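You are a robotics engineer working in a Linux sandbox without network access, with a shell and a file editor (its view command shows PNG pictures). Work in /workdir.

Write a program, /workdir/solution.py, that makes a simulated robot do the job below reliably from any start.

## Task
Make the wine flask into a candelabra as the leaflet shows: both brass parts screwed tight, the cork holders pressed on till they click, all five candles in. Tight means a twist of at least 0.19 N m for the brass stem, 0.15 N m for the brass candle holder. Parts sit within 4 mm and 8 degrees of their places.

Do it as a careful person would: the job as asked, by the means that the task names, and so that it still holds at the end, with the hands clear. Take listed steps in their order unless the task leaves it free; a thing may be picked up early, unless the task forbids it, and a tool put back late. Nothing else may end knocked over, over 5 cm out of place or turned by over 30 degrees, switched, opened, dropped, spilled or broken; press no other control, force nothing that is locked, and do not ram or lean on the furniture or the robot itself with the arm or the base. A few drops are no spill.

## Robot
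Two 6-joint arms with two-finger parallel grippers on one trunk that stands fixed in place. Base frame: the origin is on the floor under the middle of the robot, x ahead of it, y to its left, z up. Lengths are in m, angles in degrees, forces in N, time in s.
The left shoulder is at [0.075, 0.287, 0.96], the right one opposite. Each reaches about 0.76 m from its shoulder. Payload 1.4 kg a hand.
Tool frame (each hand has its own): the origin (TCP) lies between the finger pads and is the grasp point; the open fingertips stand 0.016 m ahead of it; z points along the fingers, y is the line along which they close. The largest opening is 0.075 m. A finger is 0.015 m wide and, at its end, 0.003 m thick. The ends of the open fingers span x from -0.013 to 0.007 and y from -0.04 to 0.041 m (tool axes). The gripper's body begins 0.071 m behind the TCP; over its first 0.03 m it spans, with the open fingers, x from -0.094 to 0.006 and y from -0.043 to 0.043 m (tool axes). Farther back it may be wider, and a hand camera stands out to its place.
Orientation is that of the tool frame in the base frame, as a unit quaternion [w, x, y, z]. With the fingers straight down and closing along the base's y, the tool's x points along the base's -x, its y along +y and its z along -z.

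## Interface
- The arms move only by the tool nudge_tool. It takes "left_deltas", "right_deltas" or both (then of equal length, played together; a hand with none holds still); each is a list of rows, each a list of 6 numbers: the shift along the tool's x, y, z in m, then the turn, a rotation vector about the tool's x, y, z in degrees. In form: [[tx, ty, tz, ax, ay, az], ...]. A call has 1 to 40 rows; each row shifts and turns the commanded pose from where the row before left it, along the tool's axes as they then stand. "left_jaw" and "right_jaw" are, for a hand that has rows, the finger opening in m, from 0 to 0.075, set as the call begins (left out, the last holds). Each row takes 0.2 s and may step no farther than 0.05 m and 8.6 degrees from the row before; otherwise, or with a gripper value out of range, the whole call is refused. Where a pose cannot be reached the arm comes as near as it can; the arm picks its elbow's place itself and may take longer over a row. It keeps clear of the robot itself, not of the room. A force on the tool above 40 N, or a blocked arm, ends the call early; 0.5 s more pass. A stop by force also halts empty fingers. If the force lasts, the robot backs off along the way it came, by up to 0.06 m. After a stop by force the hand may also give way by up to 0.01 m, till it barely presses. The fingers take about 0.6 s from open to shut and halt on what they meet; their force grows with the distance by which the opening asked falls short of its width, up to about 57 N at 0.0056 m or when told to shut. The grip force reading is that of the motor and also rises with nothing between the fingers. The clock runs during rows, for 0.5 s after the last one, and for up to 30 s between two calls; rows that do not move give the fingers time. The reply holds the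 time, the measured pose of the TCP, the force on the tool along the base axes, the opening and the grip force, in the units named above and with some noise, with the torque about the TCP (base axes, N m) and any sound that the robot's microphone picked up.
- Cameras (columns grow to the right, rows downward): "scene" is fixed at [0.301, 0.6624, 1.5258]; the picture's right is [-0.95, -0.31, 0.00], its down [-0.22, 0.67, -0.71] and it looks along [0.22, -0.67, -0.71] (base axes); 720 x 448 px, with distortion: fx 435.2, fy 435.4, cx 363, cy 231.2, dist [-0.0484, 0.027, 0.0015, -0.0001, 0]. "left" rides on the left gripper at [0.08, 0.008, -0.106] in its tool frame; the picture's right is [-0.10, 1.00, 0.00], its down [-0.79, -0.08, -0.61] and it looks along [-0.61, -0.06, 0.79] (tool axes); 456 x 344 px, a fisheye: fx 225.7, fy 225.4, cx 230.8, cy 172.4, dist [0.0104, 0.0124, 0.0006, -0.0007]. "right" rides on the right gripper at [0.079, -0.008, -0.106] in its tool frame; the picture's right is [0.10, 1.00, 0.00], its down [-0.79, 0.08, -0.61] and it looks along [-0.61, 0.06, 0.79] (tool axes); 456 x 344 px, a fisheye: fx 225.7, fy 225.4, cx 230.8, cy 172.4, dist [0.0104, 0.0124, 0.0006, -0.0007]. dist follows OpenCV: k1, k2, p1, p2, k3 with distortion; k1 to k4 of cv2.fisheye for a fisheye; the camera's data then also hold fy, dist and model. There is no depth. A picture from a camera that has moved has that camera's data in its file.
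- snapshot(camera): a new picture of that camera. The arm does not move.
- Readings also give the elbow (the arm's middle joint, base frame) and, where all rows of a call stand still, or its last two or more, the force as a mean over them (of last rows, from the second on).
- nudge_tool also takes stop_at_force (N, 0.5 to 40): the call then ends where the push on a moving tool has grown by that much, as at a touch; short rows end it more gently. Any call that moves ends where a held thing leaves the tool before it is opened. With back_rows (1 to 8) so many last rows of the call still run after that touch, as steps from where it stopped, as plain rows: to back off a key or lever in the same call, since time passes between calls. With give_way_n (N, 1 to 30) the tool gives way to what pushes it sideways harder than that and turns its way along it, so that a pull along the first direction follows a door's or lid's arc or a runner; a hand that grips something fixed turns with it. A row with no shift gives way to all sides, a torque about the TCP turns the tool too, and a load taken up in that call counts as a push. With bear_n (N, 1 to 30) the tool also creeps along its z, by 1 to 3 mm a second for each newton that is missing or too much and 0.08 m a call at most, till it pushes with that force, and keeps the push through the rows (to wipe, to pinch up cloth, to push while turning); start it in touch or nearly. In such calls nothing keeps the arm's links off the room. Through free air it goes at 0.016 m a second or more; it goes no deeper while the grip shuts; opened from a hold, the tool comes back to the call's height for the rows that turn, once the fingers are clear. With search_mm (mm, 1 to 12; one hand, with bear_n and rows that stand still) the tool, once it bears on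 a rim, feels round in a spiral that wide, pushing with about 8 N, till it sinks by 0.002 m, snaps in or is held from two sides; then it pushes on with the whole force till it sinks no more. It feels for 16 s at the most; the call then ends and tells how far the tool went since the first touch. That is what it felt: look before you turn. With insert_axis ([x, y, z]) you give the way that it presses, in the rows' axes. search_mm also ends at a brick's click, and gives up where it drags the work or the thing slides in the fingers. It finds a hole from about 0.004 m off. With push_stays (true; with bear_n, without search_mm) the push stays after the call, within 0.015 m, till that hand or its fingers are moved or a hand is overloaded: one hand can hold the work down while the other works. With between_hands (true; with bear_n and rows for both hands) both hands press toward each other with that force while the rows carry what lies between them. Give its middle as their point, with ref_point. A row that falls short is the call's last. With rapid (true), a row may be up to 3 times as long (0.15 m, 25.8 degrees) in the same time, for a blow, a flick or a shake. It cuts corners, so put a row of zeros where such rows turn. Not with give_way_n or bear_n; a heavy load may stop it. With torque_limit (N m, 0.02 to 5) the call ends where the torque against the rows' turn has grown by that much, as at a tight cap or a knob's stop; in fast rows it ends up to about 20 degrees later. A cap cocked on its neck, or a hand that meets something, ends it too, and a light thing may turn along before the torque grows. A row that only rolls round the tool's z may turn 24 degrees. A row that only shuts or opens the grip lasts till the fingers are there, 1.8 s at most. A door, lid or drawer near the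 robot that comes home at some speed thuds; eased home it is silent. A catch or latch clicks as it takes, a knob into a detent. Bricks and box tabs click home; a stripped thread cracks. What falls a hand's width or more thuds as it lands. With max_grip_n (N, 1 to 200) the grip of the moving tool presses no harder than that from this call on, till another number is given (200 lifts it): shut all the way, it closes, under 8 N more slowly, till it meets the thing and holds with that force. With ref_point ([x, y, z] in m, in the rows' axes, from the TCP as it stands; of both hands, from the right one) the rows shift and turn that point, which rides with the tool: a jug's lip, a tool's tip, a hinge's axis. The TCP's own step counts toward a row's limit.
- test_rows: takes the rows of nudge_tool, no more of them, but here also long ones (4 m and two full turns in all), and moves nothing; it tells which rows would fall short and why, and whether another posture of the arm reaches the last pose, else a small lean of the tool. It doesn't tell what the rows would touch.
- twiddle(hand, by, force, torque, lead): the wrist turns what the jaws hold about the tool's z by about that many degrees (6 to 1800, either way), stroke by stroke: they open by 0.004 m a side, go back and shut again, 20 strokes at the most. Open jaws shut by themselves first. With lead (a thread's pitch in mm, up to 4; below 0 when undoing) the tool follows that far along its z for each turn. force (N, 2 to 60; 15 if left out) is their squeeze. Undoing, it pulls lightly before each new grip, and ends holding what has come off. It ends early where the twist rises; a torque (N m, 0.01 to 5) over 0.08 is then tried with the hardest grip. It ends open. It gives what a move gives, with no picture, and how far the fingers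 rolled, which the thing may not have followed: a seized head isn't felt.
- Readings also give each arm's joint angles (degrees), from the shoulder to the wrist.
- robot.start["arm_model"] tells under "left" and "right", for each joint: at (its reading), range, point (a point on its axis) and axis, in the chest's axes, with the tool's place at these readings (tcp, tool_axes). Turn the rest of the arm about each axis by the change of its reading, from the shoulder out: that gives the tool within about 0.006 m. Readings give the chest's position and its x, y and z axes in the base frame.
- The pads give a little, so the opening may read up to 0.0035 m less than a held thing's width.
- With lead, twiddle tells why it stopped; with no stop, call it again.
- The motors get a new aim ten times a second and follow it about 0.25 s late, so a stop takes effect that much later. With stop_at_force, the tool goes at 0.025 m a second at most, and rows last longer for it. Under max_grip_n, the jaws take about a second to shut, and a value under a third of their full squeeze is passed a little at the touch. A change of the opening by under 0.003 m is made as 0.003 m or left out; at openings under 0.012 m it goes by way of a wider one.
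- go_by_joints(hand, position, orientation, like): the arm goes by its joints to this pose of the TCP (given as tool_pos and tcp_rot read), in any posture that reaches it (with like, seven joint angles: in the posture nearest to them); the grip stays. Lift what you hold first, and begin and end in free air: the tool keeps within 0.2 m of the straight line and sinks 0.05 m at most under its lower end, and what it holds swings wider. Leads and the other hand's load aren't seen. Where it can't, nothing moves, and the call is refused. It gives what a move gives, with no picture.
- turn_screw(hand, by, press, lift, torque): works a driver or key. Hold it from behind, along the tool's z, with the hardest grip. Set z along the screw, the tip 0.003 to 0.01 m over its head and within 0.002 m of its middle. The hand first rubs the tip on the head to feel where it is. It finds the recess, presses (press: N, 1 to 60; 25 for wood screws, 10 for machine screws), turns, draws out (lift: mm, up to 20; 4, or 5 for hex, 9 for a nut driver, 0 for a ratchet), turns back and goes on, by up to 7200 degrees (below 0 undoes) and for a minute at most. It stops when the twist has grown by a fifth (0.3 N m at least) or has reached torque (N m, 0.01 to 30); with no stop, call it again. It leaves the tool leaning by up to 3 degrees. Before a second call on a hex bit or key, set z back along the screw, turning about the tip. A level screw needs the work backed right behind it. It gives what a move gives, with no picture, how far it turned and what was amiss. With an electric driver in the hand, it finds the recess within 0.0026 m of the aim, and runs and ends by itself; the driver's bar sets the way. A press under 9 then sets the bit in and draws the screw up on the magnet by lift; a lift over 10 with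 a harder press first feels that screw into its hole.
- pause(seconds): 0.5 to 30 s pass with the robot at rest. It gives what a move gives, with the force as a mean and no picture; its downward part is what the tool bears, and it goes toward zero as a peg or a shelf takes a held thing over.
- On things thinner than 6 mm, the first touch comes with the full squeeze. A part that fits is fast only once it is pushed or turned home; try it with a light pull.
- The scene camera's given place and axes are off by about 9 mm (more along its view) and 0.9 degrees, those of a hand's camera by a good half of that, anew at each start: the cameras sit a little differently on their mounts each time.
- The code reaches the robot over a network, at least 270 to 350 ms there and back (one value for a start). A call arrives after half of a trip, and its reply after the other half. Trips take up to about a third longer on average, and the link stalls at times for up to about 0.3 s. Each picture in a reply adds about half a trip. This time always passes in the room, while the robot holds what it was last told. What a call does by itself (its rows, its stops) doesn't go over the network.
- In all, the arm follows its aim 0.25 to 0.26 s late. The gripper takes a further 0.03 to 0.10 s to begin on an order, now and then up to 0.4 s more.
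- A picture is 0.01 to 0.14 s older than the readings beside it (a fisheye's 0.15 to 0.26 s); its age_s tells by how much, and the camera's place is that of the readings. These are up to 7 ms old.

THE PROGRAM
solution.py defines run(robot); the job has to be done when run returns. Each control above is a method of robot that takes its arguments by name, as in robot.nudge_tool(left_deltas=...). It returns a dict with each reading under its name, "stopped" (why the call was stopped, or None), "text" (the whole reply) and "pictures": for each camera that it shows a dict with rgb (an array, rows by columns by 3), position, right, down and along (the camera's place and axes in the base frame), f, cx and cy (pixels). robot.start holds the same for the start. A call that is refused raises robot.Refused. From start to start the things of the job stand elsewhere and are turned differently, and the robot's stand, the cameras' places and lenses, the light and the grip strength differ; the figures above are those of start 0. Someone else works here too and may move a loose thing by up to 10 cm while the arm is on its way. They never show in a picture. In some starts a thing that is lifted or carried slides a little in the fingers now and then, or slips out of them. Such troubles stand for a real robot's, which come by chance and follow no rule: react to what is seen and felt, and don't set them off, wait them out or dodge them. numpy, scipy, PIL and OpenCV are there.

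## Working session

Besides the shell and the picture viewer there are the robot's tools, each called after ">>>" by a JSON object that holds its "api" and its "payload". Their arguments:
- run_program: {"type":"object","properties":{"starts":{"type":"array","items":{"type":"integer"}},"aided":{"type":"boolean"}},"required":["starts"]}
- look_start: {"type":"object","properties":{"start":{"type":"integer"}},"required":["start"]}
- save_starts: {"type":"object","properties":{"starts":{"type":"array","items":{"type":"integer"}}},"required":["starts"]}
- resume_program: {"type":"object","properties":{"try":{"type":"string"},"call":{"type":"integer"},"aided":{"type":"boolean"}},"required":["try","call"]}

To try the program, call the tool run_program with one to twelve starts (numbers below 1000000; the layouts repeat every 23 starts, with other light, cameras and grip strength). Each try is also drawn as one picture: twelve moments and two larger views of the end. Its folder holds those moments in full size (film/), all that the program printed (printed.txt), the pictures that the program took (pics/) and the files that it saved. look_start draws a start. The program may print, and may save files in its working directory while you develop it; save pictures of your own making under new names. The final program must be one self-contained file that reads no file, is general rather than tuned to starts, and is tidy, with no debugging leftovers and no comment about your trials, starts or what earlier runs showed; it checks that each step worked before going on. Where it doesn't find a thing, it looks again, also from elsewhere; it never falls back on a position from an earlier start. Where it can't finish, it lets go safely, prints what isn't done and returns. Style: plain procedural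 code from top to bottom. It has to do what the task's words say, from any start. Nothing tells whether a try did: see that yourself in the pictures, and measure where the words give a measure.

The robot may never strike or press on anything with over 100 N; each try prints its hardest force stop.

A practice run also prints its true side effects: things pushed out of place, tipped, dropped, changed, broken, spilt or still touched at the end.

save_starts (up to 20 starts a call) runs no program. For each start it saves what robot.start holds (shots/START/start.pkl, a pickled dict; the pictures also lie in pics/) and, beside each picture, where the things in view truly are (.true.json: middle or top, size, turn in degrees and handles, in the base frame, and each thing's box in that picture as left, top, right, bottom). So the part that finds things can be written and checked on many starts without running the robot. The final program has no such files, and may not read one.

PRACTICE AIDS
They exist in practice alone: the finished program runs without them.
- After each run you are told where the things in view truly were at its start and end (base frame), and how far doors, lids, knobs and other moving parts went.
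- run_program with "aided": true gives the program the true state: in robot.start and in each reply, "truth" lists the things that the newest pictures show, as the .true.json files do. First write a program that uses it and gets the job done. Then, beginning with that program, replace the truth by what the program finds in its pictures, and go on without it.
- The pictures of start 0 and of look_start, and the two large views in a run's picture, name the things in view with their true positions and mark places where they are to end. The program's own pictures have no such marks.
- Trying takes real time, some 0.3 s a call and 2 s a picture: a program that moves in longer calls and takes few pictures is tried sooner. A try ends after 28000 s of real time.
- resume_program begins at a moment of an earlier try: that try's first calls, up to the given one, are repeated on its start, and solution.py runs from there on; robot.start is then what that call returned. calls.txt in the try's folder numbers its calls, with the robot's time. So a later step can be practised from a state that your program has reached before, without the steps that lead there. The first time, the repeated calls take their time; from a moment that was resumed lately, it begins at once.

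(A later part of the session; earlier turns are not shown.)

```bash
cd /workdir && cat src/z_dev.py tools/nv.py tools/w.py tools/j.py tools/ed.py tools/dry.py; cat py par; ls runs | tail; df -h /workdir
```

```text
# ================================================================ development harness
import pickle as _pickle, time as _time, traceback as _tb, types as _types, zlib as _zlib, os as _os
np.set_printoptions(precision=2, suppress=True, linewidth=250, legacy='1.25')
_LOG = []
_OUT = []
_NOTES = []
_DEV = dict(calls=0, pics=0, kept={}, t=0, extra=[])
_RESUME = None
_LIMIT = 5000


def say(*a):
    _OUT.append('[%d|%d] ' % (_DEV['calls'], _DEV['pics']) + ' '.join(('%.2f' % x if isinstance(x, float) else str(x)) for x in a))


def keep():
    job = {k: v for k, v in JOB.items() if k != 'robot'}
    forms = [t.pop('form') for t in THINGS]
    _DEV['kept'][_DEV['calls']] = _zlib.compress(_pickle.dumps((ARM, job, THINGS)), 1)
    for t, f in zip(THINGS, forms):
        t['form'] = f
    _OUT.append('[%d] kept' % _DEV['calls']) if False else None


def note(picture, thing, fit):
    if 'pixels' in fit:
        _NOTES.append(dict({k: fit[k] for k in ('score', 'colour', 'shown', 'surprise', 'good', 'change', 'p', 'R') if k in fit}, pic=_DEV['pics'],
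                           kind=(thing or fit)['kind'], pixels=(fit['pixels'] * 32).astype(np.int16)))


def resume(robot):
    if not _RESUME:
        return False
    q = np.delete(robot.start['left_joint angles'], 2), np.delete(robot.start['right_joint angles'], 2)
    for folder, call in _RESUME:
        arm, job, things = _pickle.loads(_zlib.decompress(_pickle.load(open('/workdir/runs/%s/kept.pkl' % folder, 'rb'))[call]))
        if abs(arm['left']['read'] - q[0]).max() + abs(arm['right']['read'] - q[1]).max() < 2:
            break
    else:
        raise ValueError('no such state')
    ARM.update(arm)
    JOB.update(job, robot=robot)
    THINGS[:] = things
    for t in THINGS:
        t['form'] = SHAPES[t['kind']]
    _DEV['calls'] = call
    return True


_run = run


def run(robot):
    cv2.setNumThreads(1)
    proxy = _types.SimpleNamespace(start=robot.start, Refused=robot.Refused)

    def slim(r):
        return dict(r, pictures={c: {k: v for k, v in p.items() if k != 'rgb'} for c, p in r.get('pictures', {}).items()})
    _LOG.append(('start', {}, slim(robot.start)))

    def wrapped(name):
        def call(**k):
            if _os.path.exists('/workdir/v/STOP') or _time.time() - t0 > _LIMIT:
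                raise ValueError('stopped from outside')
            r = getattr(robot, name)(**k)
            _DEV['calls'] += 1
            _DEV['t'] = r.get('t')
            state = {h: {key: np.copy(a.get(key, a['read'])) for key in ('command', 'read', 'errors', 'opening')} for h, a in ARM.items()}
            entry = dict(arm=state, call=_DEV['calls'])
            if name == 'snapshot':
                _DEV['pics'] += 1
                things = [dict({k: t[k] for k in ('number', 'kind', 'p', 'R', 'at', 'mounted')}, parent=t['parent']['number'] if isinstance(t['parent'], dict) else t['parent']) for t in THINGS]
                entry.update(pic=_DEV['pics'], things=_pickle.dumps((things, {h: (a['camera']['p'], a['camera']['R']) for h, a in ARM.items()})))
            _LOG.append((name, entry, slim(r)))
            extra = [x for x in r.get('text', '').split('\n') if not x.startswith(('t:', 'left_', 'right_', 'chest', 'left joints', 'right joints'))]
            if extra and name != 'snapshot':
                say('TEXT', str(extra)[:300])
            return r
        return call
    for name in ('nudge_tool', 'snapshot', 'pause', 'test_rows', 'twiddle', 'go_by_joints'):
        setattr(proxy, name, wrapped(name))
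    t0 = _time.time()
    try:
        _run(proxy)
    except Exception:
        say(_tb.format_exc())
        print('EXC', _tb.format_exc()[-120:])
    finally:
        keep()
        say('real', _time.time() - t0, 'cpu', _time.process_time(), 'robot', _DEV['t'])
        _pickle.dump(_LOG, open('log.pkl', 'wb'))
        _pickle.dump(_NOTES, open('notes.pkl', 'wb'))
        _pickle.dump(_DEV['kept'], open('kept.pkl', 'wb'))
        open('say.txt', 'w').write('\n'.join(_OUT) + '\n')
import sys,pickle,glob,time,numpy as np,cv2,types,copy
sys.path.insert(0,'/workdir/tools')
from sheet import sheet,rundir
np.set_printoptions(precision=2,suppress=True,linewidth=200)
NOTES=[]
def note(picture,thing,fit): NOTES.append((picture,thing,dict(fit,kind=thing['kind']) if thing else fit))
def say(*a): print(*a)
def tag(*a): pass
def keep(): pass
for f in sorted(glob.glob('/workdir/src/[a-y]_*.py')): exec(compile(open(f).read(),f,'exec'))
def log(run): return pickle.load(open(rundir(run)+'/log.pkl','rb'))
def pictures(L): return [(t,c,cam,p,r) for t,c,r in L[1:] for cam,p in r.get('pictures',{}).items()]
def setarm(c):
    for h in HANDS:
        a=c['arm'][h]
        if 'read' in ARM[h] and abs(ARM[h]['read']-a['read']).max()>0.02: ARM[h]['moved']=True
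        ARM[h].update(read=a['read'].copy(),command=a['command'].copy(),opening=float(a['opening']))
def begin(L):
    THINGS.clear();JOB.clear();NOTES.clear()
    for h in HANDS: ARM[h]=dict(errors=np.zeros(29),friction=FRICTION.copy(),bias=np.zeros(6),load=0.,held=None)
    take_readings(L[0][2])
    for h in HANDS: ARM[h]['command']=ARM[h]['read'].copy()
    begin_scene(L[0][2]['pictures'])
def draw(rgb,fits,sc=2,crop=None,g=0.8):
    im=cv2.resize((255*(rgb/255)**g).astype(np.uint8),None,fx=sc,fy=sc,interpolation=cv2.INTER_CUBIC)
    for f in fits:
        if 'pixels' not in f: continue
        col=(0,0,255) if f.get('good') else (255,0,0) if 'good' in f else (255,255,0)
        u=(f['pixels']+.5)*sc-.5
        for x,y in u.round().astype(int): im[y,x]=col
        x,y=u.mean(0).astype(int);cv2.putText(im,'%s %.0f %.0f'%(f['kind'],100*f['score'],100*f['colour']),(int(x)-30,int(u[:,1].min())-3),0,.4,col)
    return im if crop is None else im[int(crop[1]*sc):int(crop[3]*sc),int(crop[0]*sc):int(crop[2]*sc)]
NAMES={'copper drip pan':'pan','wooden bead':'bead','dark arm':'dark','pale arm':'pale','tin drip dish':'dish','red candle':'red','white candle':'white','brass stem':'stem','brass candle holder':'holder','cork candle holder':'cork'}
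def truths(L):
    T={}
    for t,c,r in L:
        for x in r.get('truth') or []:
            if x['name'] in NAMES: T[(NAMES[x['name']],)+tuple(x['centre'])]=x
    return [(k[0],np.array(k[1:])*1e3,x) for k,x in T.items()]
def replay(run,order=None):
    L=log(run);begin(L);P=[x for x in pictures(L) if x[2]!='scene'];out=[]
    for k in order or [4,3,0,1,2,5,6,11,10,7,8,9,12,13]:
        t,c,h,p,r=P[k];setarm(c);allow_for_play();pic=develop(h,p);pic['rgb']=p['rgb'];pic['c']=c;study(pic);pic['eye']=pose(pic['camera']);out.append(pic)
    return L,out
from scipy.spatial import cKDTree
def shape_jac(fit,eye,forms,d):
    """d(normal offset)/d(theta) from pairs of perturbed forms"""
    cols=[];X=fit['points'];Jt=fit['J'][:,:3]
    P0,D0=outline(forms[0],fit['p'],fit['R'],eye);D=unit(D0[cKDTree(P0).query(X)[1]])
    for pair in forms[1:]:
        v=[]
        for f in pair:
            P,Dn=outline(f,fit['p'],fit['R'],eye);Dn=unit(Dn);dd,i=cKDTree(np.c_[P,6*Dn]).query(np.c_[X,6*D]);e=P[i]-X;t=unit(Dn[i]+D);e-=t*(e*t).sum(1)[:,None]
            v.append(np.where(norm(e)<3*d,(e*Jt).sum(1),0))
        cols.append((v[0]-v[1])/(2*d))
    return np.array(cols).T
def variants(f,th,d): return [f(th)]+[(f(th+d*e),f(th-d*e)) for e in np.eye(len(th))]
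def sv(s): return '%d_%d'%(28 if s<12 else 29,s)
def load(s,ks=range(14)):
    """survey pictures with truth-calibrated fixed cameras"""
    L=log(sv(s));begin(L);C=pickle.load(open('/workdir/v/cal%d.pkl'%s,'rb'));P=[x for x in pictures(L) if x[2]!='scene']
    for k,p,R in C['things']+C.get('more',[]): add(k,None,p,R,ON_TABLE*.3)
    for h,e in zip(HANDS,C['errors']): ARM[h]['errors']=e.copy()
    for k in ks:
        t,c,h,p,r=P[k];setarm(c);allow_for_play()
        pic=dict(develop(h,p),rgb=p['rgb'],c=c,k=k,s=s,eye=C['eyes'][k],C=C);pic['camera']=dict(parent=None,p=pic['eye'][0],R=pic['eye'][1]);yield pic
def zoom(pic,f,size=150,mark=True,text=None):
    lo,hi=f['pixels'].min(0),f['pixels'].max(0);c=(lo+hi)/2;sc=size/((hi-lo).max()+12)
    M=np.array([[sc,0,size/2-sc*c[0]],[0,sc,size/2-sc*c[1]]]);im=cv2.warpAffine((255*(pic['rgb']/255)**.75).astype(np.uint8),M,(size,size),flags=cv2.INTER_CUBIC)
    if mark:
        for x,y in ((f['pixels']-c)*sc+size/2).round().astype(int): im[y,x]=(0,255,255)
    cv2.putText(im,text or '%s.%s %.0f %.0f'%(pic.get('s',''),pic['k'],100*f['score'],100*f['colour']),(2,10),0,.38,(0,0,255));return im
import zlib
def state(run,call):
    K=pickle.load(open(rundir(run)+'/kept.pkl','rb'));call=max(k for k in K if k<=call);a,j,t=pickle.loads(zlib.decompress(K[call]))
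    ARM.update(a);JOB.clear();JOB.update(j);THINGS[:]=t
    for t in THINGS: t['form']=SHAPES[t['kind']]
    return call
def chartpic():
    im=np.dstack([JOB['leaflet']==0,JOB['bare'],JOB['clutter']==0]).astype(np.uint8)*150+np.uint8(JOB['inside']>0)[...,None]*60
    im[clearance(GRID+10*UP,THINGS)<3]=255
    return cv2.resize(im[::-1,::-1],None,fx=1.3,fy=1.3)
# w.py run pics scale cols [crop]: pictures with their fits
import sys,pickle,glob,numpy as np,cv2
from sheet import sheet,rundir
def files(d):
    fs=sorted(glob.glob(d+'/pics/*.png'),key=lambda f:int(f.split('/')[-1].split('_')[0]));n=sum(t=='snapshot' for t,c,r in pickle.load(open(d+'/log.pkl','rb')))
    return [None]+fs[len(fs)-n:]
if __name__=='__main__':
    ims=[];sc=float(sys.argv[2]);crop=eval(sys.argv[4]) if len(sys.argv)>4 else None
    for item in sys.argv[1].split():
        run,ks=item.split(':');d=rundir(run);F=files(d);N=pickle.load(open(d+'/notes.pkl','rb'))
        for k in eval('['+ks+']'):
            im=cv2.resize((255*(cv2.imread(F[abs(k)])[...,::-1]/255)**.75).astype(np.uint8),None,fx=sc,fy=sc,interpolation=cv2.INTER_CUBIC)
            for f in N:
                if f['pic']!=k or f['kind']=='fingers' or('good' not in f and f['score']<.5): continue
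                col=(0,255,255) if f.get('good') else (255,0,0) if 'good' in f else (255,255,0);u=(f['pixels']/32+.5)*sc-.5
                for x,y in u.round().astype(int): im[y,x]=col
                cv2.putText(im,'%s %.0f %.0f'%(f['kind'],100*f['score'],f['surprise']),(int(u[:,0].max())+3,int(u[:,1].mean())),0,.4,col)
            if crop: im=im[int(crop[1]*sc):int(crop[3]*sc),int(crop[0]*sc):int(crop[2]*sc)].copy()
            cv2.putText(im,'%s %d %s'%(run,abs(k),F[abs(k)].split('_')[-1][0]),(2,11),0,.4,(255,255,0));ims.append(im)
    sheet(ims,int(sys.argv[3]))
from nv import *
L=log(sys.argv[1]);h=sys.argv[2];a,b=int(sys.argv[3]),int(sys.argv[4])
for hh in HANDS: ARM[hh]={}
last=None
for k,(t,c,r) in enumerate(L[:-1]):
    if t!='nudge_tool' or not a<=c['call']<=b: continue
    take_readings(r);q=ARM[h]['read'];cm=L[k+1][1]['arm'][h]['command']
    if last is not None: print(c['call'],'dc',(cm-last[0]).round(1),'dq',(q-last[1]).round(2),'lag',(cm-q).round(1),(forward(h,q)[0]-forward(h,last[1])[0]).round(1))
    last=cm,q
print(q,'\n',jacobian(h,q)[:3])
def sub(f,a,b,n=None):
    import glob
    f=glob.glob('/workdir/src/%s_*'%f)[0] if len(f)==1 else f
    s=open(f).read();assert a in s,(f,a);assert n is not None or s.count(a)==1,(f,a,s.count(a));open(f,'w').write(s.replace(a,b))
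def fun(f,name,new):
    import glob,re
    f=glob.glob('/workdir/src/%s_*'%f)[0];s=open(f).read()
    m=re.search(r'^def %s\(.*?(?=^\S|\Z)'%name,s,re.S|re.M);assert m,name
    open(f,'w').write(s[:m.start()]+(new.strip('\n')+'\n\n\n' if new else '')+s[m.end():])
# planning-only dry run on surveyed scenes: perfect arms, no pictures
from nv import *
import nv,os,traceback
VERB=len(sys.argv)>2
def scene(s):
    f='/workdir/v/scene%d.pkl'%s
    if not os.path.exists(f):
        replay(sv(s));pickle.dump((ARM,JOB,THINGS),open(f,'wb'))
    a,j,t=pickle.load(open(f,'rb'));ARM.update(a);JOB.clear();JOB.update(j);THINGS[:]=t
ROWS=[0]
def play(hand,commands,still=1,jaw=None,pace=1.,**o):
    arm=ARM[hand];ROWS[0]+=len(commands)+still+5
    if jaw is not None:
        arm['opening']=jaw
        if jaw==0:
            t=min([t for t in THINGS if t['kind']!='rack'],key=lambda t:clearance(spot(hand,PINCH)[None],[t])[0]);arm['opening']=HOLDS[t['kind']][0]-1.
    return 'click'
def follow(hand,path,**o):
    ARM[hand]['read']=np.array(path[-1]);ARM[hand]['command']=np.array(path[-1]);ROWS[0]+=len(path)+6;return ''
def tap(hand,step): follow(hand,[joints(hand)+step])
OUT=[]
def say(*a):
    OUT.append(' '.join(('%.2f'%x if isinstance(x,float) else str(x)) for x in a))
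    if VERB and not a[0].startswith('  ') or VERB and 'watch' in a[0]: print('%.0f'%(time.time()-t0),OUT[-1])
real={k:getattr(nv,k) for k in('track','study','chart','take_bearings','route')}
def route(*a):
    t=time.time();r=real['route'](*a)
    if time.time()-t>2: say('slow route',time.time()-t,r is not None)
    return r
for s in eval(sys.argv[1]):
    vars(nv).update(real);scene(s);t0=time.time();OUT.clear();ROWS[0]=0
    vars(nv).update(route=route,play=play,follow=follow,tap=tap,say=say,photograph=lambda h:dict(hand=h),track=lambda *a,**k:dict(good=True,score=1,surprise=0,upset=np.zeros(6),shown=1,colour=1),
        study=lambda p:0,chart=lambda p:0,take_bearings=lambda *a,**k:[],resume=lambda r:True,find_cross=lambda:0)
    for h in HANDS: follow(h,[aim(h,np.array([250,-400*SIDE[h],1030]),attitude(0,20))[0]])
    JOB['surveyed']=True;nv.twist=lambda h:1.
    for h in HANDS: ARM[h]['bias']=np.zeros(6)
    while len(every('cork'))<4: c=add('cork',None,[0,0,740],np.eye(3),ON_TABLE);c['p']=free_places(c,[],1)[0][0]
    try: nv.run(None);end='done'
    except RuntimeError as e: end='FAIL '+str(e)
    print(s,end,'cpu %.0f robot %.0f'%(time.time()-t0,ROWS[0]*.2),[o[5:] for o in OUT if o.startswith('site')][:1],'shifts',*[o.split()[1] for o in OUT if o.startswith('shift')],set(o for o in OUT if o.startswith('TROUBLE')),'slow',sum(o.startswith('slow') for o in OUT),flush=True)
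#!/bin/bash
rm -f /workdir/v/a.png; PYTHONPATH=$PYTHONPATH:/workdir/tools:/workdir OPENBLAS_NUM_THREADS=1 python3 "$@"
#!/bin/bash
(./py $1 "range(0,23,2)" > v/o1 2>&1 & ./py $1 "range(1,23,2)" > v/o2 2>&1; wait); cat v/o1 v/o2
031_start3
031_start5
032_start0
032_start3
033_start3
033_start4
034_start0
034_start1
034_start3
034_start5
Filesystem      Size  Used Avail Use% Mounted on
/dev/vda        252G  3.2G   79G   4% /
```

```bash
cd /workdir && grep -v "tap\|  base\|  hold" runs/034_start5/say.txt | tail -60 | cut -c1-260; ls runs/034_start5
```

```text
[68|21] put pale [ 595. -300.  740.]
[78|24] fetch flask right [ 418. -156.  841.] pitch 25.00
[81|25]   at 50 [-2.1  0.6 49.4] moved [-0.2  0.1  0. ]
[83|26]   at 22 [ 2.9  0.8 23.9] moved [-0.  0.  0.]
[85|27]   at 3 [1.1 0.7 3.6] moved [-0.  0.  0.]
[88|27]   got 31.50 [ 0.1 -0.8 -0.1]
[90|28] put flask [400. -30. 740.]
[102|31] STEP lay out
[102|31] STEP stem
[102|31] shift stem 25.37 40
[102|31] fetch stem left [231. 245. 758.] pitch 20.00
[106|32]   at 50 [ 0.1 -0.2 48.1] moved [ 0.1 -0.2  0. ]
[108|33]   at 22 [-1.8  0.7 19.8] moved [0.1 0.  0. ]
[110|34]   at 3 [-1.3  1.8  2. ] moved [ 0.  -0.1  0. ]
[114|34]   got 35.40 [0.1 1.1 0.6]
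[116|35] put stem [416. 281. 758.]
[126|38] bring stem 7.12
[126|38] fetch stem left [431. 319. 758.] pitch 10.00
[130|39]   at 50 [ 0.4 -0.9 51.9] moved [0.2 0.2 0. ]
[132|40]   at 22 [-0.8  1.4 22.3] moved [-0. -0. -0.]
[134|41]   at 3 [ 1.6 -0.2  3.4] moved [ 0.1 -0.  -0. ]
[140|41]   got 34.90 [-0.7 -0.1 -0.5]
[144|42]   watch 3.86 204.00
[147|44]   line [ 0.05  3.95 12.41] miss 4.21 askew 1.0 yaw [0.4 0.9 0.7]
[159|46]   line [ 0.02 -0.76  9.77] miss 0.62 askew 0.1 yaw [-0.1 -0.  -0.1]
[164|48]   line [-0.37 -0.73  5.71] miss 0.84 askew 0.4 yaw [-0.3 -0.3 -0.5]
[167|50]   line [ 0.2  -0.07  5.59] miss 0.12 askew 0.4 yaw [-0.2 -0.3 -0.1]
[170|52]   DIP stem 0 [ 0.2  0.6 -5.6] [ 0.2  0.7 -0.5 -1.5 -0.2  0.2]
[171|52]   down [-0.7 -1.1  2.9]
[175|53]   ON stem l 0.66 False [ 0.  -0.   0.2] 0.50
[176|54]   ON stem r 0.57 False [ 0.  -0.1  0.2] 0.60
[176|54] STEP screw stem
[181|55] screw stem right 21
[189|56]   stroke [0.32 0.3  0.23 0.28] [  0.2   0.2 188.9] [398.3 -31.  740. ] 34.50 [-0.7 -0.3 -0. ]
[198|57]   stroke [0.28 0.33 0.34 0.31] [  0.3   0.3 188.4] [398.2 -31.3 740. ] 35.10 [-1.3  0.9 -0. ]
[207|58]   stroke [0.31 0.33 0.21 0.23] [  0.4   0.3 187.5] [398.2 -31.6 740. ] 35.10 [-1.3  1.2 -0. ]
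[216|59]   stroke [0.32 0.28 0.32 0.38] [  0.5   0.3 186.7] [397.7 -32.1 740. ] 34.30 [-2.1  2.8 -0. ]
[226|60]   stroke [0.12 0.28 0.29 0.32] [  0.5   0.4 185.9] [397.6 -31.4 740. ] 34.80 [-0.5  0.8 -0. ]
[235|61]   stroke [0.33 0.59 0.63 0.69] [  0.6   0.4 185.1] [397.5 -31.9 740. ] 34.30 [-9.6  3.5 -0. ]
[238|62] STEP pan
[238|62] bring pan 4.48
[238|62] fetch pan left [359. 162. 745.] pitch 35.00
[242|63]   at 50 [-0.2  2.  47.2] moved [-0.  0. -0.]
[244|64]   at 22 [-0.   0.3 20.6] moved [-0.1 -0.  -0. ]
[246|65]   at 3 [-0.6  0.9  3.2] moved [-0.  0. -0.]
[247|65] TEXT ['stops so far: 1, the hardest at 40 N', 'stopped in row 2 (left hand): the force on the tool passed its limit at 40 N (the readings are from after the stop); the commanded pose is now the measured one']
[248|65] TEXT ['stops so far: 1, the hardest at 40 N']
[248|65] TROUBLE pan the left arm was stopped: stopped in row 2 (left hand): the force on the tool passed its limit at 40 N (the readings are from after the stop); the commanded pose is now the measured one
[248|65] Traceback (most recent call last):
  File "solution.py", line 1793, in run
    _run(proxy)
    ~~~~^^^^^^^
  File "solution.py", line 1690, in run
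    attempt(kind, mount, kind, stem, [0, 0, height], *entries)
    ~~~~~~~^^^^^^^^^^^^^^^^^^^^^^^^^^^^^^^^^^^^^^^^^^^^^^^^^^^
  File "solution.py", line 1669, in attempt
    raise RuntimeError(step)
RuntimeError: pan

[248|65] real 406.36 cpu 32.35 robot 539.00
calls.txt
film
film.png
kept.pkl
log.pkl
notes.pkl
pics
printed.txt
say.txt
solution.py
```

```bash
cd /workdir && grep -v "  base\|  hold" runs/034_start1/say.txt | sed -n '/STEP pan/,$p' | cut -c1-200 | head -190
```

```text
[223|53] STEP pan
[223|53] bring pan 4.16
[223|53] fetch pan right [539. -51. 745.] pitch 40.00
[226|54]   at 50 [ 0.3 -1.3 50.1] moved [ 0.1 -0.  -0. ]
[228|55]   at 22 [-1.3  0.1 23. ] moved [ 0.1  0.  -0. ]
[230|56]   at 3 [-0.1  1.7  3.7] moved [0. 0. 0.]
[231|56]     tap [ 0.1 -1.7 -3.8] [ 0.43 -0.19  0.54] [ 0.67 -0.5   0.06]
[232|56]   got 55.20 [ 0.2  0.6 -1.1]
[235|57]   watch 4.26 236.00
[238|59]   line [-5.75  1.24 18.54] miss 4.62 askew 0.2 yaw [0.2 0.  0.9]
[240|59]     tap [-3.2 -0.2 -1.1] [ 0.    0.62 -0.57] [-0.04  0.66 -0.41]
[241|59]     tap [-0.2  0.9  0.2] [ 0.   -0.12 -0.26] [-0.03 -0.12 -0.39]
[243|61]   line [-2.14 -0.32 10.13] miss 1.17 askew 0.6 yaw [0.2 0.6 0.3]
[245|61]     tap [-0.5  0.8 -1.4] [ 0.2   0.   -0.31] [ 0.05 -0.03 -0.32]
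[246|61]     tap [ 0.5 -0.1 -0.6] [ 0.   -0.06  0.12] [-0.   -0.01  0.34]
[247|61]     tap [-0.7  1.  -0.6] [ 0.   -0.06 -0.39] [ 0.02  0.01 -0.38]
[248|61]     tap [ 0.1  0.3 -0.6] [ 0.   -0.06 -0.06] [-0.01 -0.06  0.06]
[250|63]   line [0.33 0.23 4.33] miss 0.94 askew 0.2 yaw [ 0.1  0.1 -0. ]
[251|63]     tap [-0.8 -0.6 -0. ] [ 0.    0.24 -0.  ] [ 0.    0.27 -0.08]
[252|63]     tap [-0.3  0.4  0.4] [ 0.   -0.   -0.16] [ 0.    0.   -0.22]
[253|63]     tap [ 0.3 -0.2  0.3] [ 0.   -0.    0.11] [-0.   -0.02  0.09]
[255|65]   line [-0.82  0.22  3.78] miss 0.68 askew 0.5 yaw [0.1 0.5 0.1]
[256|65]     tap [ 0.5 -0.5 -0. ] [0.   0.   0.22] [-0.    0.03  0.36]
[257|65]     tap [-0.2  0.3  0.1] [ 0.   -0.   -0.11] [-0.01 -0.01 -0.1 ]
[259|67]   line [-0.12 -0.48  3.62] miss 0.31 askew 0.5 yaw [-0.1  0.5 -0.1]
[262|69]   DIP pan 0 [-2.6 -4.8 -9.5] [-0.2  0.7 -0.6 -0.3 -0.1 -0.2]
[265|71]   line [-0.38 -0.89  3.43] miss 0.81 askew 0.7 yaw [-0.2  0.7 -0.1]
[266|71]     tap [-0.1  0.8  0. ] [ 0.   -0.11 -0.23] [ 0.03 -0.1  -0.43]
[267|71]     tap [0.4 0.2 0.6] [ 0.   -0.11  0.  ] [0.01 0.   0.08]
[268|71]     tap [0.2 0.4 0.7] [ 0.   -0.11 -0.06] [ 0.01 -0.23 -0.13]
[269|71]     tap [-0.2 -0.7  0.1] [0.   0.16 0.12] [-0.01  0.01  0.09]
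[270|71]     tap [-0.  -0.8  0.1] [0.   0.15 0.21] [0.02 0.42 0.  ]
[271|71]     tap [0.8 0.7 1.1] [ 0.   -0.27 -0.  ] [-0.03 -0.22  0.03]
[272|71]     tap [-0.   0.5  0.5] [ 0.   -0.08 -0.13] [-0.01 -0.08 -0.21]
[274|73]   line [-1.26  0.83  3.72] miss 1.18 askew 0.8 yaw [0.1 0.8 0.2]
[275|73]     tap [ 0.7 -0.9 -0. ] [0.   0.04 0.37] [0.01 0.09 0.54]
[277|75]   line [-0.55 -0.13  3.55] miss 0.04 askew 0.6 yaw [-0.2  0.5 -0.1]
[280|77]   DIP pan 1 [ 0.2  0.4 -7.7] [-0.3  1.  -0.6 -0.1 -0.3 -0.2]
[281|77]   down [1.4 0.9 1.6]
[285|78]   ON pan l 0.57 False [ 0.1 -0.   0. ] 0.20
[286|79]   ON pan r 0.61 False [ 0.1 -0.1  0. ] 0.40
[286|79] STEP dark
[286|79] bring dark 8.11
[286|79] fetch dark left [299. 486. 753.] pitch 30.00
[290|80]   at 50 [-3.2 -3.4 45.7] moved [ 0.4 -0.4  0. ]
[292|81]   at 22 [ 0.1  0.9 20.9] moved [0.1 0.  0. ]
[294|82]   at 3 [0.6 1.2 3.6] moved [-0.1 -0.1  0. ]
[295|82]     tap [-0.7 -1.2 -3.6] [ 0.88 -0.43 -0.  ] [ 1.14 -0.39  0.22]
[296|82]   got 17.00 [-1.   0.6 -1. ]
[299|83]   watch 3.87 213.00
[302|85]   line [ 3.19 -0.29  7.27] miss 4.12 askew 1.0 yaw [0.5 0.8 0.7]
[304|85]     tap [-3.2  0.3  0.3] [ 0.    0.62 -0.44] [-0.01  0.56 -0.8 ]
[305|85]     tap [0.4 0.1 0.9] [ 0.   -0.05  0.08] [ 0.02 -0.01  0.17]
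[306|85]     tap [1.  0.8 1.2] [ 0.   -0.05  0.37] [ 0.01 -0.01 -0.02]
[307|85]     tap [0.8 0.8 1.2] [ 0.   -0.    0.34] [-0.02 -0.01  0.12]
[308|85]     tap [0.5 0.3 1.3] [-0.19 -0.09  0.16] [-0.05 -0.09  0.05]
[309|85]     tap [-0.   0.5  0.6] [0.   0.07 0.12] [0.01 0.29 0.07]
[310|85]     tap [ 0.8 -0.5  1.1] [ 0.   -0.21  0.  ] [-0.03 -0.28 -0.04]
[311|85]     tap [0.5 0.7 0.7] [0.   0.   0.28] [0.02 0.02 0.3 ]
[313|87]   line [-1.09  0.81  9.58] miss 0.10 askew 0.6 yaw [0.3 0.5 0. ]
[315|87]     tap [ 0.2 -1.1  0.1] [ 0.   -0.21 -0.25] [-0.05 -0.66  0.06]
[316|87]     tap [-0.6  0.9  0.5] [0.   0.24 0.12] [-0.04  0.58  0.02]
[317|87]     tap [ 1.3 -0.8  0.8] [ 0.   -0.35 -0.  ] [ 0.04 -0.3  -0.03]
[318|87]     tap [-0.5 -0.7  0.7] [ 0.   -0.   -0.28] [ 0.03  0.03 -0.73]
[319|87]     tap [1.2 1.2 0.1] [ 0.   -0.03  0.53] [-0.03  0.03  0.73]
[320|87]     tap [-0.  -0.5  0.8] [ 0.   -0.08 -0.14] [-0.01 -0.02 -0.08]
[321|87]     tap [-0.2 -0.7  0.7] [ 0.   -0.07 -0.21] [ 0.01 -0.07 -0.17]
[323|89]   line [-1.18 -0.22  3.32] miss 0.94 askew 0.7 yaw [-0.3  0.6 -0. ]
[324|89]     tap [0.8 0.5 0. ] [ 0.   -0.08  0.26] [-0.   -0.15  0.23]
[325|89]     tap [ 0.2  0.9 -0.1] [0.   0.09 0.26] [ 0.02 -0.02  0.21]
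[326|89]     tap [-1.2 -0.6  0.2] [ 0.    0.12 -0.34] [-0.    0.04 -0.49]
[327|89]     tap [ 0.2  0.6 -0.2] [0.   0.05 0.2 ] [-0.02  0.25  0.07]
[328|89]     tap [1.3 0.1 0.1] [ 0.   -0.22  0.22] [-0.03 -0.35  0.2 ]
[329|89]     tap [-0.6  0.2 -0.4] [ 0.    0.14 -0.  ] [ 0.01  0.01 -0.01]
[330|89]     tap [-0.3  0.5 -0.2] [0.   0.12 0.09] [-0.    0.1  -0.01]
[331|89]     tap [ 0.4  0.6 -0.2] [0.   0.   0.22] [0.   0.02 0.42]
[332|89]     tap [-0.4 -0.5  0.4] [ 0.   -0.   -0.21] [ 0.   -0.02 -0.32]
[334|91]   line [-0.16  0.17  3.05] miss 0.18 askew 0.5 yaw [-0.1  0.5  0.1]
[337|93]   DIP dark 0 [-0.3  0.2  2.7] [-0.1  1.5 -0.3 -0.1 -0.1 -0.2]
[340|95]   line [-0.43  0.48  3.43] miss 0.15 askew 0.7 yaw [-0.1  0.6  0.1]
[343|97]   DIP dark 1 [-0.3  0.1  1.3] [-0.   1.2 -0.3 -0.   0.1 -0.1]
[346|99]   line [-0.86  0.66  6.88] miss 0.64 askew 0.5 yaw [-0.4  0.4  0.2]
[348|99]     tap [-0.6 -1.  -0. ] [ 0.   -0.04 -0.35] [-0.03 -0.55 -0.05]
[349|99]     tap [-1.2  1.5 -0.3] [0.   0.43 0.19] [-0.    0.31  0.15]
[350|99]     tap [-0.4  0.2  0.2] [ 0.   0.1 -0. ] [ 0.   -0.02  0.  ]
[351|99]     tap [-0.6  0.2  0.2] [ 0.    0.13 -0.04] [-0.    0.13 -0.05]
[353|101]   line [ 0.19 -0.07  4.36] miss 0.65 askew 0.4 yaw [-0.3 -0.1  0.1]
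[354|101]     tap [-0.6 -0.1 -0. ] [ 0.    0.1  -0.14] [ 0.01 -0.03 -0.05]
[355|101]     tap [-1.2 -0.4 -0.1] [ 0.    0.16 -0.31] [ 0.02  0.05 -0.24]
[356|101]     tap [-0.6  0.2 -0.3] [ 0.    0.14 -0.04] [-0.05  0.23 -0.05]
[357|101]     tap [ 0.3 -1.4  0.8] [ 0.   -0.28 -0.32] [ 0.04 -0.6  -0.51]
[358|101]     tap [-0.7  1.6 -0.5] [0.   0.37 0.31] [-0.02  0.22  0.43]
[359|101]     tap [-0.2  0.3  0.5] [0.   0.09 0.05] [ 0.01  0.07 -0.08]
[360|101]     tap [-0.4 -0.3  0.5] [ 0.    0.   -0.14] [ 0.03 -0.05 -0.38]
[361|101]     tap [0.6 1.3 0.2] [0.   0.09 0.45] [0.   0.01 0.38]
[362|101]     tap [0.3 0.4 1.2] [ 0.   -0.    0.16] [ 0.   -0.    0.14]
[364|103]   line [-1.2  -0.43  3.08] miss 0.92 askew 0.6 yaw [-0.5  0.4  0. ]
[365|103]     tap [ 0.9  0.1 -0. ] [ 0.   -0.14  0.19] [-0.02 -0.18  0.05]
[366|103]     tap [ 0.9 -0.3  1.5] [-0.17 -0.25  0.08] [-0.68 -0.64  0.16]
[367|103]     tap [-1.   0.1 -3.6] [ 0.44  0.3  -0.15] [ 0.    0.1  -0.27]
[368|103]     tap [ 0.8 -0.1 -2. ] [ 0.26 -0.08  0.11] [ 0.05 -0.39  0.04]
[369|103]     tap [-0.7  1.  -2.1] [0.2  0.32 0.14] [0.   0.21 0.09]
[370|103]     tap [ 0.   0.3 -1.6] [0.18 0.08 0.07] [-0.03  0.    0.01]
[371|103]     tap [-0.7 -0.7 -1.6] [ 0.25  0.07 -0.3 ] [-0.02  0.06 -0.46]
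[372|103]     tap [ 2.1  0.4 -0.4] [ 0.   -0.31  0.47] [ 0.   -0.8   0.68]
[373|103]     tap [-2.3  0.1 -0. ] [ 0.    0.43 -0.34] [ 0.    0.18 -0.27]
[374|103]     tap [-0.6  0.9 -0. ] [0.   0.23 0.13] [0.01 0.   0.02]
[375|103]     tap [-0.6  0.5  0.4] [0.   0.18 0.  ] [-0.01 -0.01 -0.02]
[376|103]     tap [0.5 0.3 2. ] [-0.28 -0.1   0.16] [-1.76 -0.54  0.49]
[377|103]     tap [ -1.7  -1.4 -11.5] [ 1.5   0.51 -0.64] [ 1.78  0.37 -0.36]
[378|103]     tap [-0.5  0.3  2.3] [-0.31  0.06 -0.  ] [-0.96 -0.02 -0.02]
[379|103]     tap [ 0.7  0.3 -5.1] [0.62 0.08 0.19] [0.02 0.08 0.13]
[380|103]     tap [ 0.4 -0.2 -5. ] [0.64 0.05 0.  ] [ 0.02 -0.01 -0.01]
[382|105]   line [-0.51 -0.1   7.9 ] miss 0.43 askew 1.5 yaw [-1.1 -1.   0. ]
[384|105]     tap [ 0.  -1.4 -6.3] [ 0.88  0.   -0.36] [1.54 0.16 0.13]
[385|105]     tap [-1.4 -0.2  3.8] [-0.48  0.12 -0.27] [-0.28 -0.07 -0.2 ]
[386|105]     tap [-0.2  1.3  1.3] [-0.26  0.19  0.31] [-0.23  0.04  0.51]
[387|105]     tap [-0.5  0.2  0.4] [ 0.    0.12 -0.  ] [ 0.01 -0.   -0.03]
[388|105]     tap [-0.6  0.1  0.4] [ 0.    0.12 -0.07] [-0.01  0.77  0.01]
[389|105]     tap [ 1.5 -2.7  1.3] [ 0.   -0.67 -0.45] [ 0.03 -1.46 -0.77]
[390|105]     tap [-2.   3.3 -1.2] [0.   0.86 0.53] [0.   1.23 0.9 ]
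[391|105]     tap [ 0.3 -2.3  1.2] [ 0.   -0.4  -0.56] [-0.01 -0.14 -0.75]
[392|105]     tap [ 1.2 -0.2  0.1] [ 0.   -0.25  0.15] [-0.03 -0.31  0.22]
[394|107]   line [-0.9   0.24  2.98] miss 0.81 askew 0.4 yaw [-0.1  0.4  0. ]
[395|107]     tap [ 0.6 -0.5 -0. ] [ 0.   -0.19 -0.  ] [ 0.04 -0.08 -0.09]
[396|107]     tap [ 0.7 -0.3  0.6] [ 0.   -0.17  0.  ] [-0.03 -0.42 -0.01]
[397|107]     tap [-1.   0.4  0. ] [ 0.    0.24 -0.05] [-0.    0.09  0.02]
[398|107]     tap [-1.  -0.6  0.5] [ 0.    0.1  -0.32] [-0.01  0.02 -0.35]
[399|107]     tap [-0.1  0.4  0. ] [0.   0.08 0.09] [0.   0.01 0.15]
[400|107]     tap [-0.   0.4  0.3] [0.   0.06 0.09] [0.01 0.23 0.21]
[401|107]     tap [ 0.8 -0.3  0.8] [ 0.   -0.18  0.06] [ 0.01 -0.29 -0.01]
[402|107]     tap [-0.   0.4  1. ] [0.   0.06 0.1 ] [ 0.01  0.04 -0.03]
[403|107]     tap [ 0.4 -0.5  2.2] [-0.25 -0.19 -0.05] [-0.04 -0.05  0.03]
[404|107]     tap [ 0.1 -0.7  2.1] [-0.22 -0.16 -0.16] [-0.56 -0.6  -0.31]
[405|107]     tap [-0.3  1.  -2.1] [0.19 0.26 0.23] [0.01 0.07 0.36]
[406|107]     tap [-1.8 -1.2 -1.5] [ 0.26  0.21 -0.6 ] [-0.04  0.13 -0.66]
[407|107]     tap [ 0.9  0.8 -2. ] [0.2  0.   0.35] [0.03 0.01 0.5 ]
[408|107]     tap [ 0.5  0.4 -1.4] [0.16 0.   0.2 ] [ 0.14  0.03 -0.04]
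[409|107]     tap [ 0.3  0.3 -0.6] [0.   0.   0.13] [-0.01 -0.01  0.19]
[410|107]     tap [ 0.2  0.3 -0.5] [0.   0.   0.09] [-0.    0.01 -0.02]
[412|109]   line [ 0.26 -0.68  4.36] miss 0.86 askew 0.6 yaw [-0.6 -0.2 -0. ]
[413|109]     tap [-0.7  0.5 -0. ] [0.  0.2 0. ] [-0.01 -0.    0.01]
[414|109]     tap [-0.7  0.4 -0. ] [ 0.    0.19 -0.  ] [ 0.02  0.13 -0.  ]
[415|109]     tap [-0.7 -0.3  0.2] [ 0.    0.07 -0.19] [-0.01 -0.01 -0.2 ]
[416|109]     tap [ 0.   0.5 -0.1] [0.   0.08 0.14] [-0.02  0.55  0.07]
[417|109]     tap [ 1.8 -1.   0.5] [ 0.   -0.47  0.06] [ 0.02 -0.77  0.03]
[418|109]     tap [-1.1  0.7 -0.3] [ 0.   0.3 -0. ] [-0.    0.03 -0.01]
[419|109]     tap [-0.7  1.  -0.1] [0.   0.26 0.14] [-0.02  0.56  0.18]
[420|109]     tap [ 1.2 -0.5  0.3] [ 0.   -0.29  0.06] [ 0.   -0.51 -0.04]
[421|109]     tap [-1.9 -0.8 -0.2] [ 0.    0.23 -0.53] [ 0.05  0.46 -0.87]
[422|109]     tap [ 2.1  1.  -0.3] [ 0.   -0.21  0.62] [-0.04 -0.38  0.76]
[423|109]     tap [-0.6  0.   0.1] [ 0.    0.11 -0.1 ] [ 0.01  0.06 -0.15]
[424|109]     tap [-0.3  0.2 -0.1] [0.   0.08 0.  ] [0.   0.   0.01]
[425|109]     tap [-0.3  0.1  0. ] [ 0.    0.06 -0.  ] [-0.02 -0.05  0.01]
[426|109]     tap [-0.5 -0.   0. ] [ 0.    0.08 -0.09] [ 0.04  0.35 -0.15]
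[427|109]     tap [ 0.7  0.  -0.4] [ 0.   -0.12  0.13] [-0.03 -0.15 -0.02]
[429|111]   line [-1.19 -0.65  5.19] miss 0.83 askew 0.7 yaw [-0.7  0.2 -0. ]
[430|111]     tap [ 0.6  0.5 -0. ] [ 0.   -0.03  0.24] [0.02 0.05 0.27]
[431|111]     tap [0.9 0.9 0.1] [ 0.   -0.    0.38] [ 0.   -0.05  0.4 ]
[432|111]     tap [-0.2 -0.3  0.8] [ 0.  -0.  -0.1] [-0.01 -0.02 -0.13]
[433|111]     tap [-0.7 -0.6  0.4] [ 0.    0.   -0.28] [-0.01  0.03 -0.09]
[434|111]     tap [-0.5 -0.6  0.3] [ 0.   -0.   -0.25] [-0.01 -0.02 -0.23]
[437|113]   DIP dark 2 [-0.  -0.9 -2.9] [-0.2  1.3 -0.5  0.2 -0.2 -0.3]
[440|115]   line [-0.92 -0.32  5.81] miss 1.52 askew 0.6 yaw [-0.6 -0.1 -0. ]
[441|115]     tap [0.7 1.3 0. ] [0.   0.08 0.47] [-0.01 -0.02  0.52]
[442|115]     tap [ 0.6 -0.4  2.3] [-0.27 -0.22 -0.  ] [-0.35 -0.79 -0.04]
[443|115]     tap [-2.2  1.  -1.2] [ 0.    0.55 -0.11] [ 0.05  0.3  -0.02]
[444|115]     tap [-1.   0.6 -0.6] [ 0.    0.27 -0.  ] [-0.02  0.2   0.04]
[445|115]     tap [-0.7 -0.4 -0.4] [ 0.    0.05 -0.22] [-0.01  0.02 -0.23]
[447|117]   line [-0.37  0.29  6.72] miss 0.81 askew 0.7 yaw [-0.6 -0.4  0.1]
[449|117]     tap [ 0.   0.9 -4.3] [0.49 0.25 0.24] [0.74 0.48 0.63]
[450|117]     tap [ 1.1 -0.1  2.4] [-0.29 -0.27  0.15] [-0.01 -0.46 -0.06]
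[451|117]     tap [-0.5  1.2  1.7] [-0.3   0.19  0.23] [-0.03  0.18  0.01]
[452|117]     tap [0.2 0.5 1.9] [-0.27 -0.    0.15] [-0.55 -0.13  0.12]
[453|117]     tap [ 1.  -0.8  0.2] [ 0.   -0.29 -0.  ] [ 0.04 -0.47 -0.01]
[454|117]     tap [-1.5 -0.4 -0.2] [ 0.    0.22 -0.35] [-0.02  0.02 -0.44]
[455|117]     tap [-0.2  1.1 -0.9] [0.   0.2  0.27] [0.01 0.21 0.42]
[456|117]     tap [-0.7 -0.9 -0.1] [ 0.   -0.   -0.34] [-0.02 -0.03 -0.69]
[457|117]     tap [ 0.4  0.5 -0.9] [0.  0.  0.2] [0.02 0.01 0.22]
[459|119]   line [-0.58  0.18  4.9 ] miss 0.91 askew 0.5 yaw [-0.5 -0.   0.1]
[460|119]     tap [ 0.5  0.8 -0. ] [0.   0.   0.28] [-0.01 -0.03  0.07]
[461|119]     tap [0.7 1.  0.1] [0.   0.   0.36] [0.04 0.08 0.47]
[463|121]   line [0.54 1.44 4.29] miss 0.78 askew 0.3 yaw [ 0.  -0.3  0.1]
[464|121]     tap [-0.6 -0.5 -0. ] [ 0.    0.   -0.23] [-0.05 -0.06 -0.36]
[465|121]     tap [ 0.5  0.5 -0.2] [ 0.   -0.    0.22] [0.03 0.02 0.24]
[466|121]     tap [-0.4 -0.7  0.2] [ 0.   -0.   -0.24] [ 0.    0.01 -0.06]
[467|121]     tap [-0.1 -0.4  0.2] [ 0.   -0.04 -0.12] [-0.01 -0.06 -0.14]
[469|123]   line [-0.01  0.83  4.48] miss 0.09 askew 0.2 yaw [-0.2 -0.   0.2]
[472|125]   DIP dark 3 [ 0.1 -0.1 -5.9] [-0.1  1.2 -0.6  0.2  0.  -0.2]
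[473|125]   down [-0.2  0.2 -0. ]
```

```bash
cd /workdir && ls exp old tools; grep -l search_mm exp/* old/* runs/*/solution.py 2>/dev/null; grep -h "search_mm" runs/*/calls.txt | cut -c1-300 | head
```

```text
exp:
base.py
e1.py
e2.py
e3.py
e4.py
kin.py
t0.py
t1.py
t2.py
t3.py
t4.py
t5.py
t6.py
t7.py
t8.py
u1.py

old:
a_kin.py
b_motion.py
t0.py

tools:
an1.py
an2.py
an3.py
an4.py
an5.py
ba.py
calib.py
calls.py
dry.py
dv.py
ed.py
fine.py
fitfinger.py
fitshape.py
geo.py
j.py
kk.py
nv.py
ortho.py
s1.py
s2.py
s3.py
s4.py
s5.py
s6.py
s7.py
s8.py
s9.py
sheet.py
side.py
tab.py
vis0.py
w.py
runs/021_start0/solution.py
```

```bash
cd /workdir && for s in 0 1 3 5; do echo "== $s"; grep "DIP\|STEP\|ON \|TROUBLE\|TEXT" runs/034_start$s/say.txt | cut -c1-220; done; ./py tools/j.py 34_5 left 240 248; tail -4 runs/034_start5/calls.txt | cut -c1-600; cat runs/034_start5/printed.txt
```

```text
== 0
[34|10] STEP flask
[43|13] TROUBLE flask the bead is not where it was
[132|42] STEP lay out
[183|56] STEP stem
[194|59] TEXT ['stopped in row 7 (right hand): the held thing left the tool; the commanded pose is now the measured one']
[195|59] TROUBLE stem the right arm was stopped: stopped in row 7 (right hand): the held thing left the tool; the commanded pose is now the measured one
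== 1
[34|10] STEP flask
[34|10] STEP lay out
[113|31] STEP stem
[155|43]   DIP stem 0 [-0.4  0.1 -6. ] [-0.   0.7 -0.1 -1.4 -0.2 -0. ]
[160|44]   ON stem l 0.67 False [-0.  -0.   0.3] 0.40
[161|45]   ON stem r 0.74 False [0.  0.1 0.3] 0.60
[161|45] STEP screw stem
[223|53] STEP pan
[262|69]   DIP pan 0 [-2.6 -4.8 -9.5] [-0.2  0.7 -0.6 -0.3 -0.1 -0.2]
[280|77]   DIP pan 1 [ 0.2  0.4 -7.7] [-0.3  1.  -0.6 -0.1 -0.3 -0.2]
[285|78]   ON pan l 0.57 False [ 0.1 -0.   0. ] 0.20
[286|79]   ON pan r 0.61 False [ 0.1 -0.1  0. ] 0.40
[286|79] STEP dark
[337|93]   DIP dark 0 [-0.3  0.2  2.7] [-0.1  1.5 -0.3 -0.1 -0.1 -0.2]
[343|97]   DIP dark 1 [-0.3  0.1  1.3] [-0.   1.2 -0.3 -0.   0.1 -0.1]
[437|113]   DIP dark 2 [-0.  -0.9 -2.9] [-0.2  1.3 -0.5  0.2 -0.2 -0.3]
[472|125]   DIP dark 3 [ 0.1 -0.1 -5.9] [-0.1  1.2 -0.6  0.2  0.  -0.2]
[477|126]   ON dark l 0.62 False [-0.   0.  -0.1] 0.20
[478|127]   ON dark r 0.71 False [ 0.   0.1 -0.5] 0.30
[478|127] STEP pale
[511|137]   DIP pale 0 [-0.1 -0.1 -0.7] [-0.1  1.5 -0.4  0.2  0.3 -0.2]
[517|141]   DIP pale 1 [ 0.1 -0.4 -3.1] [-0.   1.2 -0.4  0.2  0.2 -0.1]
[542|149]   DIP pale 0 [-0.1  0.1 -3. ] [-0.1  1.2 -0.5  0.1  0.2 -0.2]
[547|150] TROUBLE pale not on
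== 3
[34|10] STEP flask
[56|17] STEP lay out
[78|24] STEP stem
[110|34]   DIP stem 0 [-0.1  0.  -4.5] [-0.2  0.9 -0.3 -1.2 -0.5 -0.2]
[115|35]   ON stem l 0.72 False [0.  0.1 0.6] 0.30
[116|36]   ON stem r 0.71 False [-0.1  0.1  0.6] 0.30
[116|36] STEP screw stem
[179|44] STEP pan
[225|58]   DIP pan 0 [ 0.5 -0.7 -5.8] [ 0.   0.9 -0.4 -0.2 -0.1  0.1]
[230|59]   ON pan l 0.65 False [0. 0. 0.] 0.20
[231|60]   ON pan r 0.66 False [ 0.1  0.3 -0.1] 0.10
[231|60] STEP dark
[345|80]   DIP dark 0 [ 0.5 -0.4 -5. ] [-0.1  1.  -0.2 -0.  -0.3 -0.2]
[350|81]   ON dark l 0.64 False [ 0. -0. -0.] 0.30
[351|82]   ON dark r 0.66 False [ 0.1 -0.  -0.3] 0.40
[351|82] STEP pale
[405|96]   DIP pale 0 [-0.4  0.1  0.4] [-0.1  1.3  0.5 -0.7  0.   0. ]
[411|100]   DIP pale 1 [-0.3  0.1  0.3] [-0.   1.3  0.4 -0.5 -0.  -0. ]
[435|106]   DIP pale 2 [-0.3 -0.3  0.4] [-0.   1.4  0.5 -0.7  0.3  0. ]
[490|122]   DIP pale 3 [ 0.5  0.4 -2.4] [ 0.1  1.1  0.5 -0.7 -0.   0. ]
[525|134]   DIP pale 4 [-0.6 -0.5 -4.4] [ 0.   0.8  0.5 -0.6  0.   0.1]
[555|142] TEXT ['left hand out of reach, approached as far as the arm can: row 1 (row 1: the arm would meet the other arm; short by 0.008 m and 1.0 degrees)']
[555|142] TROUBLE pale the left arm was stopped: t: 956.0
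== 5
[34|10] STEP flask
[102|31] STEP lay out
[102|31] STEP stem
[170|52]   DIP stem 0 [ 0.2  0.6 -5.6] [ 0.2  0.7 -0.5 -1.5 -0.2  0.2]
[175|53]   ON stem l 0.66 False [ 0.  -0.   0.2] 0.50
[176|54]   ON stem r 0.57 False [ 0.  -0.1  0.2] 0.60
[176|54] STEP screw stem
[238|62] STEP pan
[247|65] TEXT ['stops so far: 1, the hardest at 40 N', 'stopped in row 2 (left hand): the force on the tool passed its limit at 40 N (the readings are from after the stop); the commanded pose is now the measured one']
[248|65] TEXT ['stops so far: 1, the hardest at 40 N']
[248|65] TROUBLE pan the left arm was stopped: stopped in row 2 (left hand): the force on the tool passed its limit at 40 N (the readings are from after the stop); the commanded pose is now the measured one
241 dc [ 50.1  30.5  35.  -80.9   1.5  14.9] dq [ 50.11  28.85  35.15 -79.18   0.87  14.19] lag [ 0.8  0.7  0.6 -0.7  0.6  0.9] [ 101.8 -221.5 -228.9]
243 dc [ 0.   6.   1.9 -8.2 -2.  -2. ] dq [ 0.03  6.13  1.63 -7.82 -0.9  -0.61] lag [ 0.8  0.6  0.8 -1.  -0.5 -0.5] [ -0.7  -2.2 -26.2]
245 dc [ 0.   4.5  0.9 -5.7  1.9  1.8] dq [-0.03  4.24  1.02 -5.49  0.29  0.12] lag [ 0.9  0.9  0.7 -1.2  1.1  1.2] [ -0.3   1.1 -17.3]
247 dc [-1.   0.2 -0.7  0.4 -1.2 -1.2] dq [-0.1   1.09 -0.02 -0.81 -0.11 -0.02] lag [0. 0. 0. 0. 0. 0.] [-0.4  0.4 -4.3]
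[ 19.91  21.67 146.27 -19.1   78.08 -16.72] 
 [[-2.23 -3.42 -7.44 -3.72  1.17 -0.5 ]
 [-5.04  1.24  2.7   1.35  2.65 -0.59]
 [ 0.   -5.15 -3.45 -1.53 -0.33  0.02]]
245 536.0 s nudge_tool
246 536.3 s snapshot
247 538.0 s nudge_tool
248 539.0 s go_by_joints
EXC ^^^^^^^^^^^^^^^^^^^^^^^^^^^^
  File "solution.py", line 1669, in attempt
    raise RuntimeError(step)
RuntimeError: pan
```

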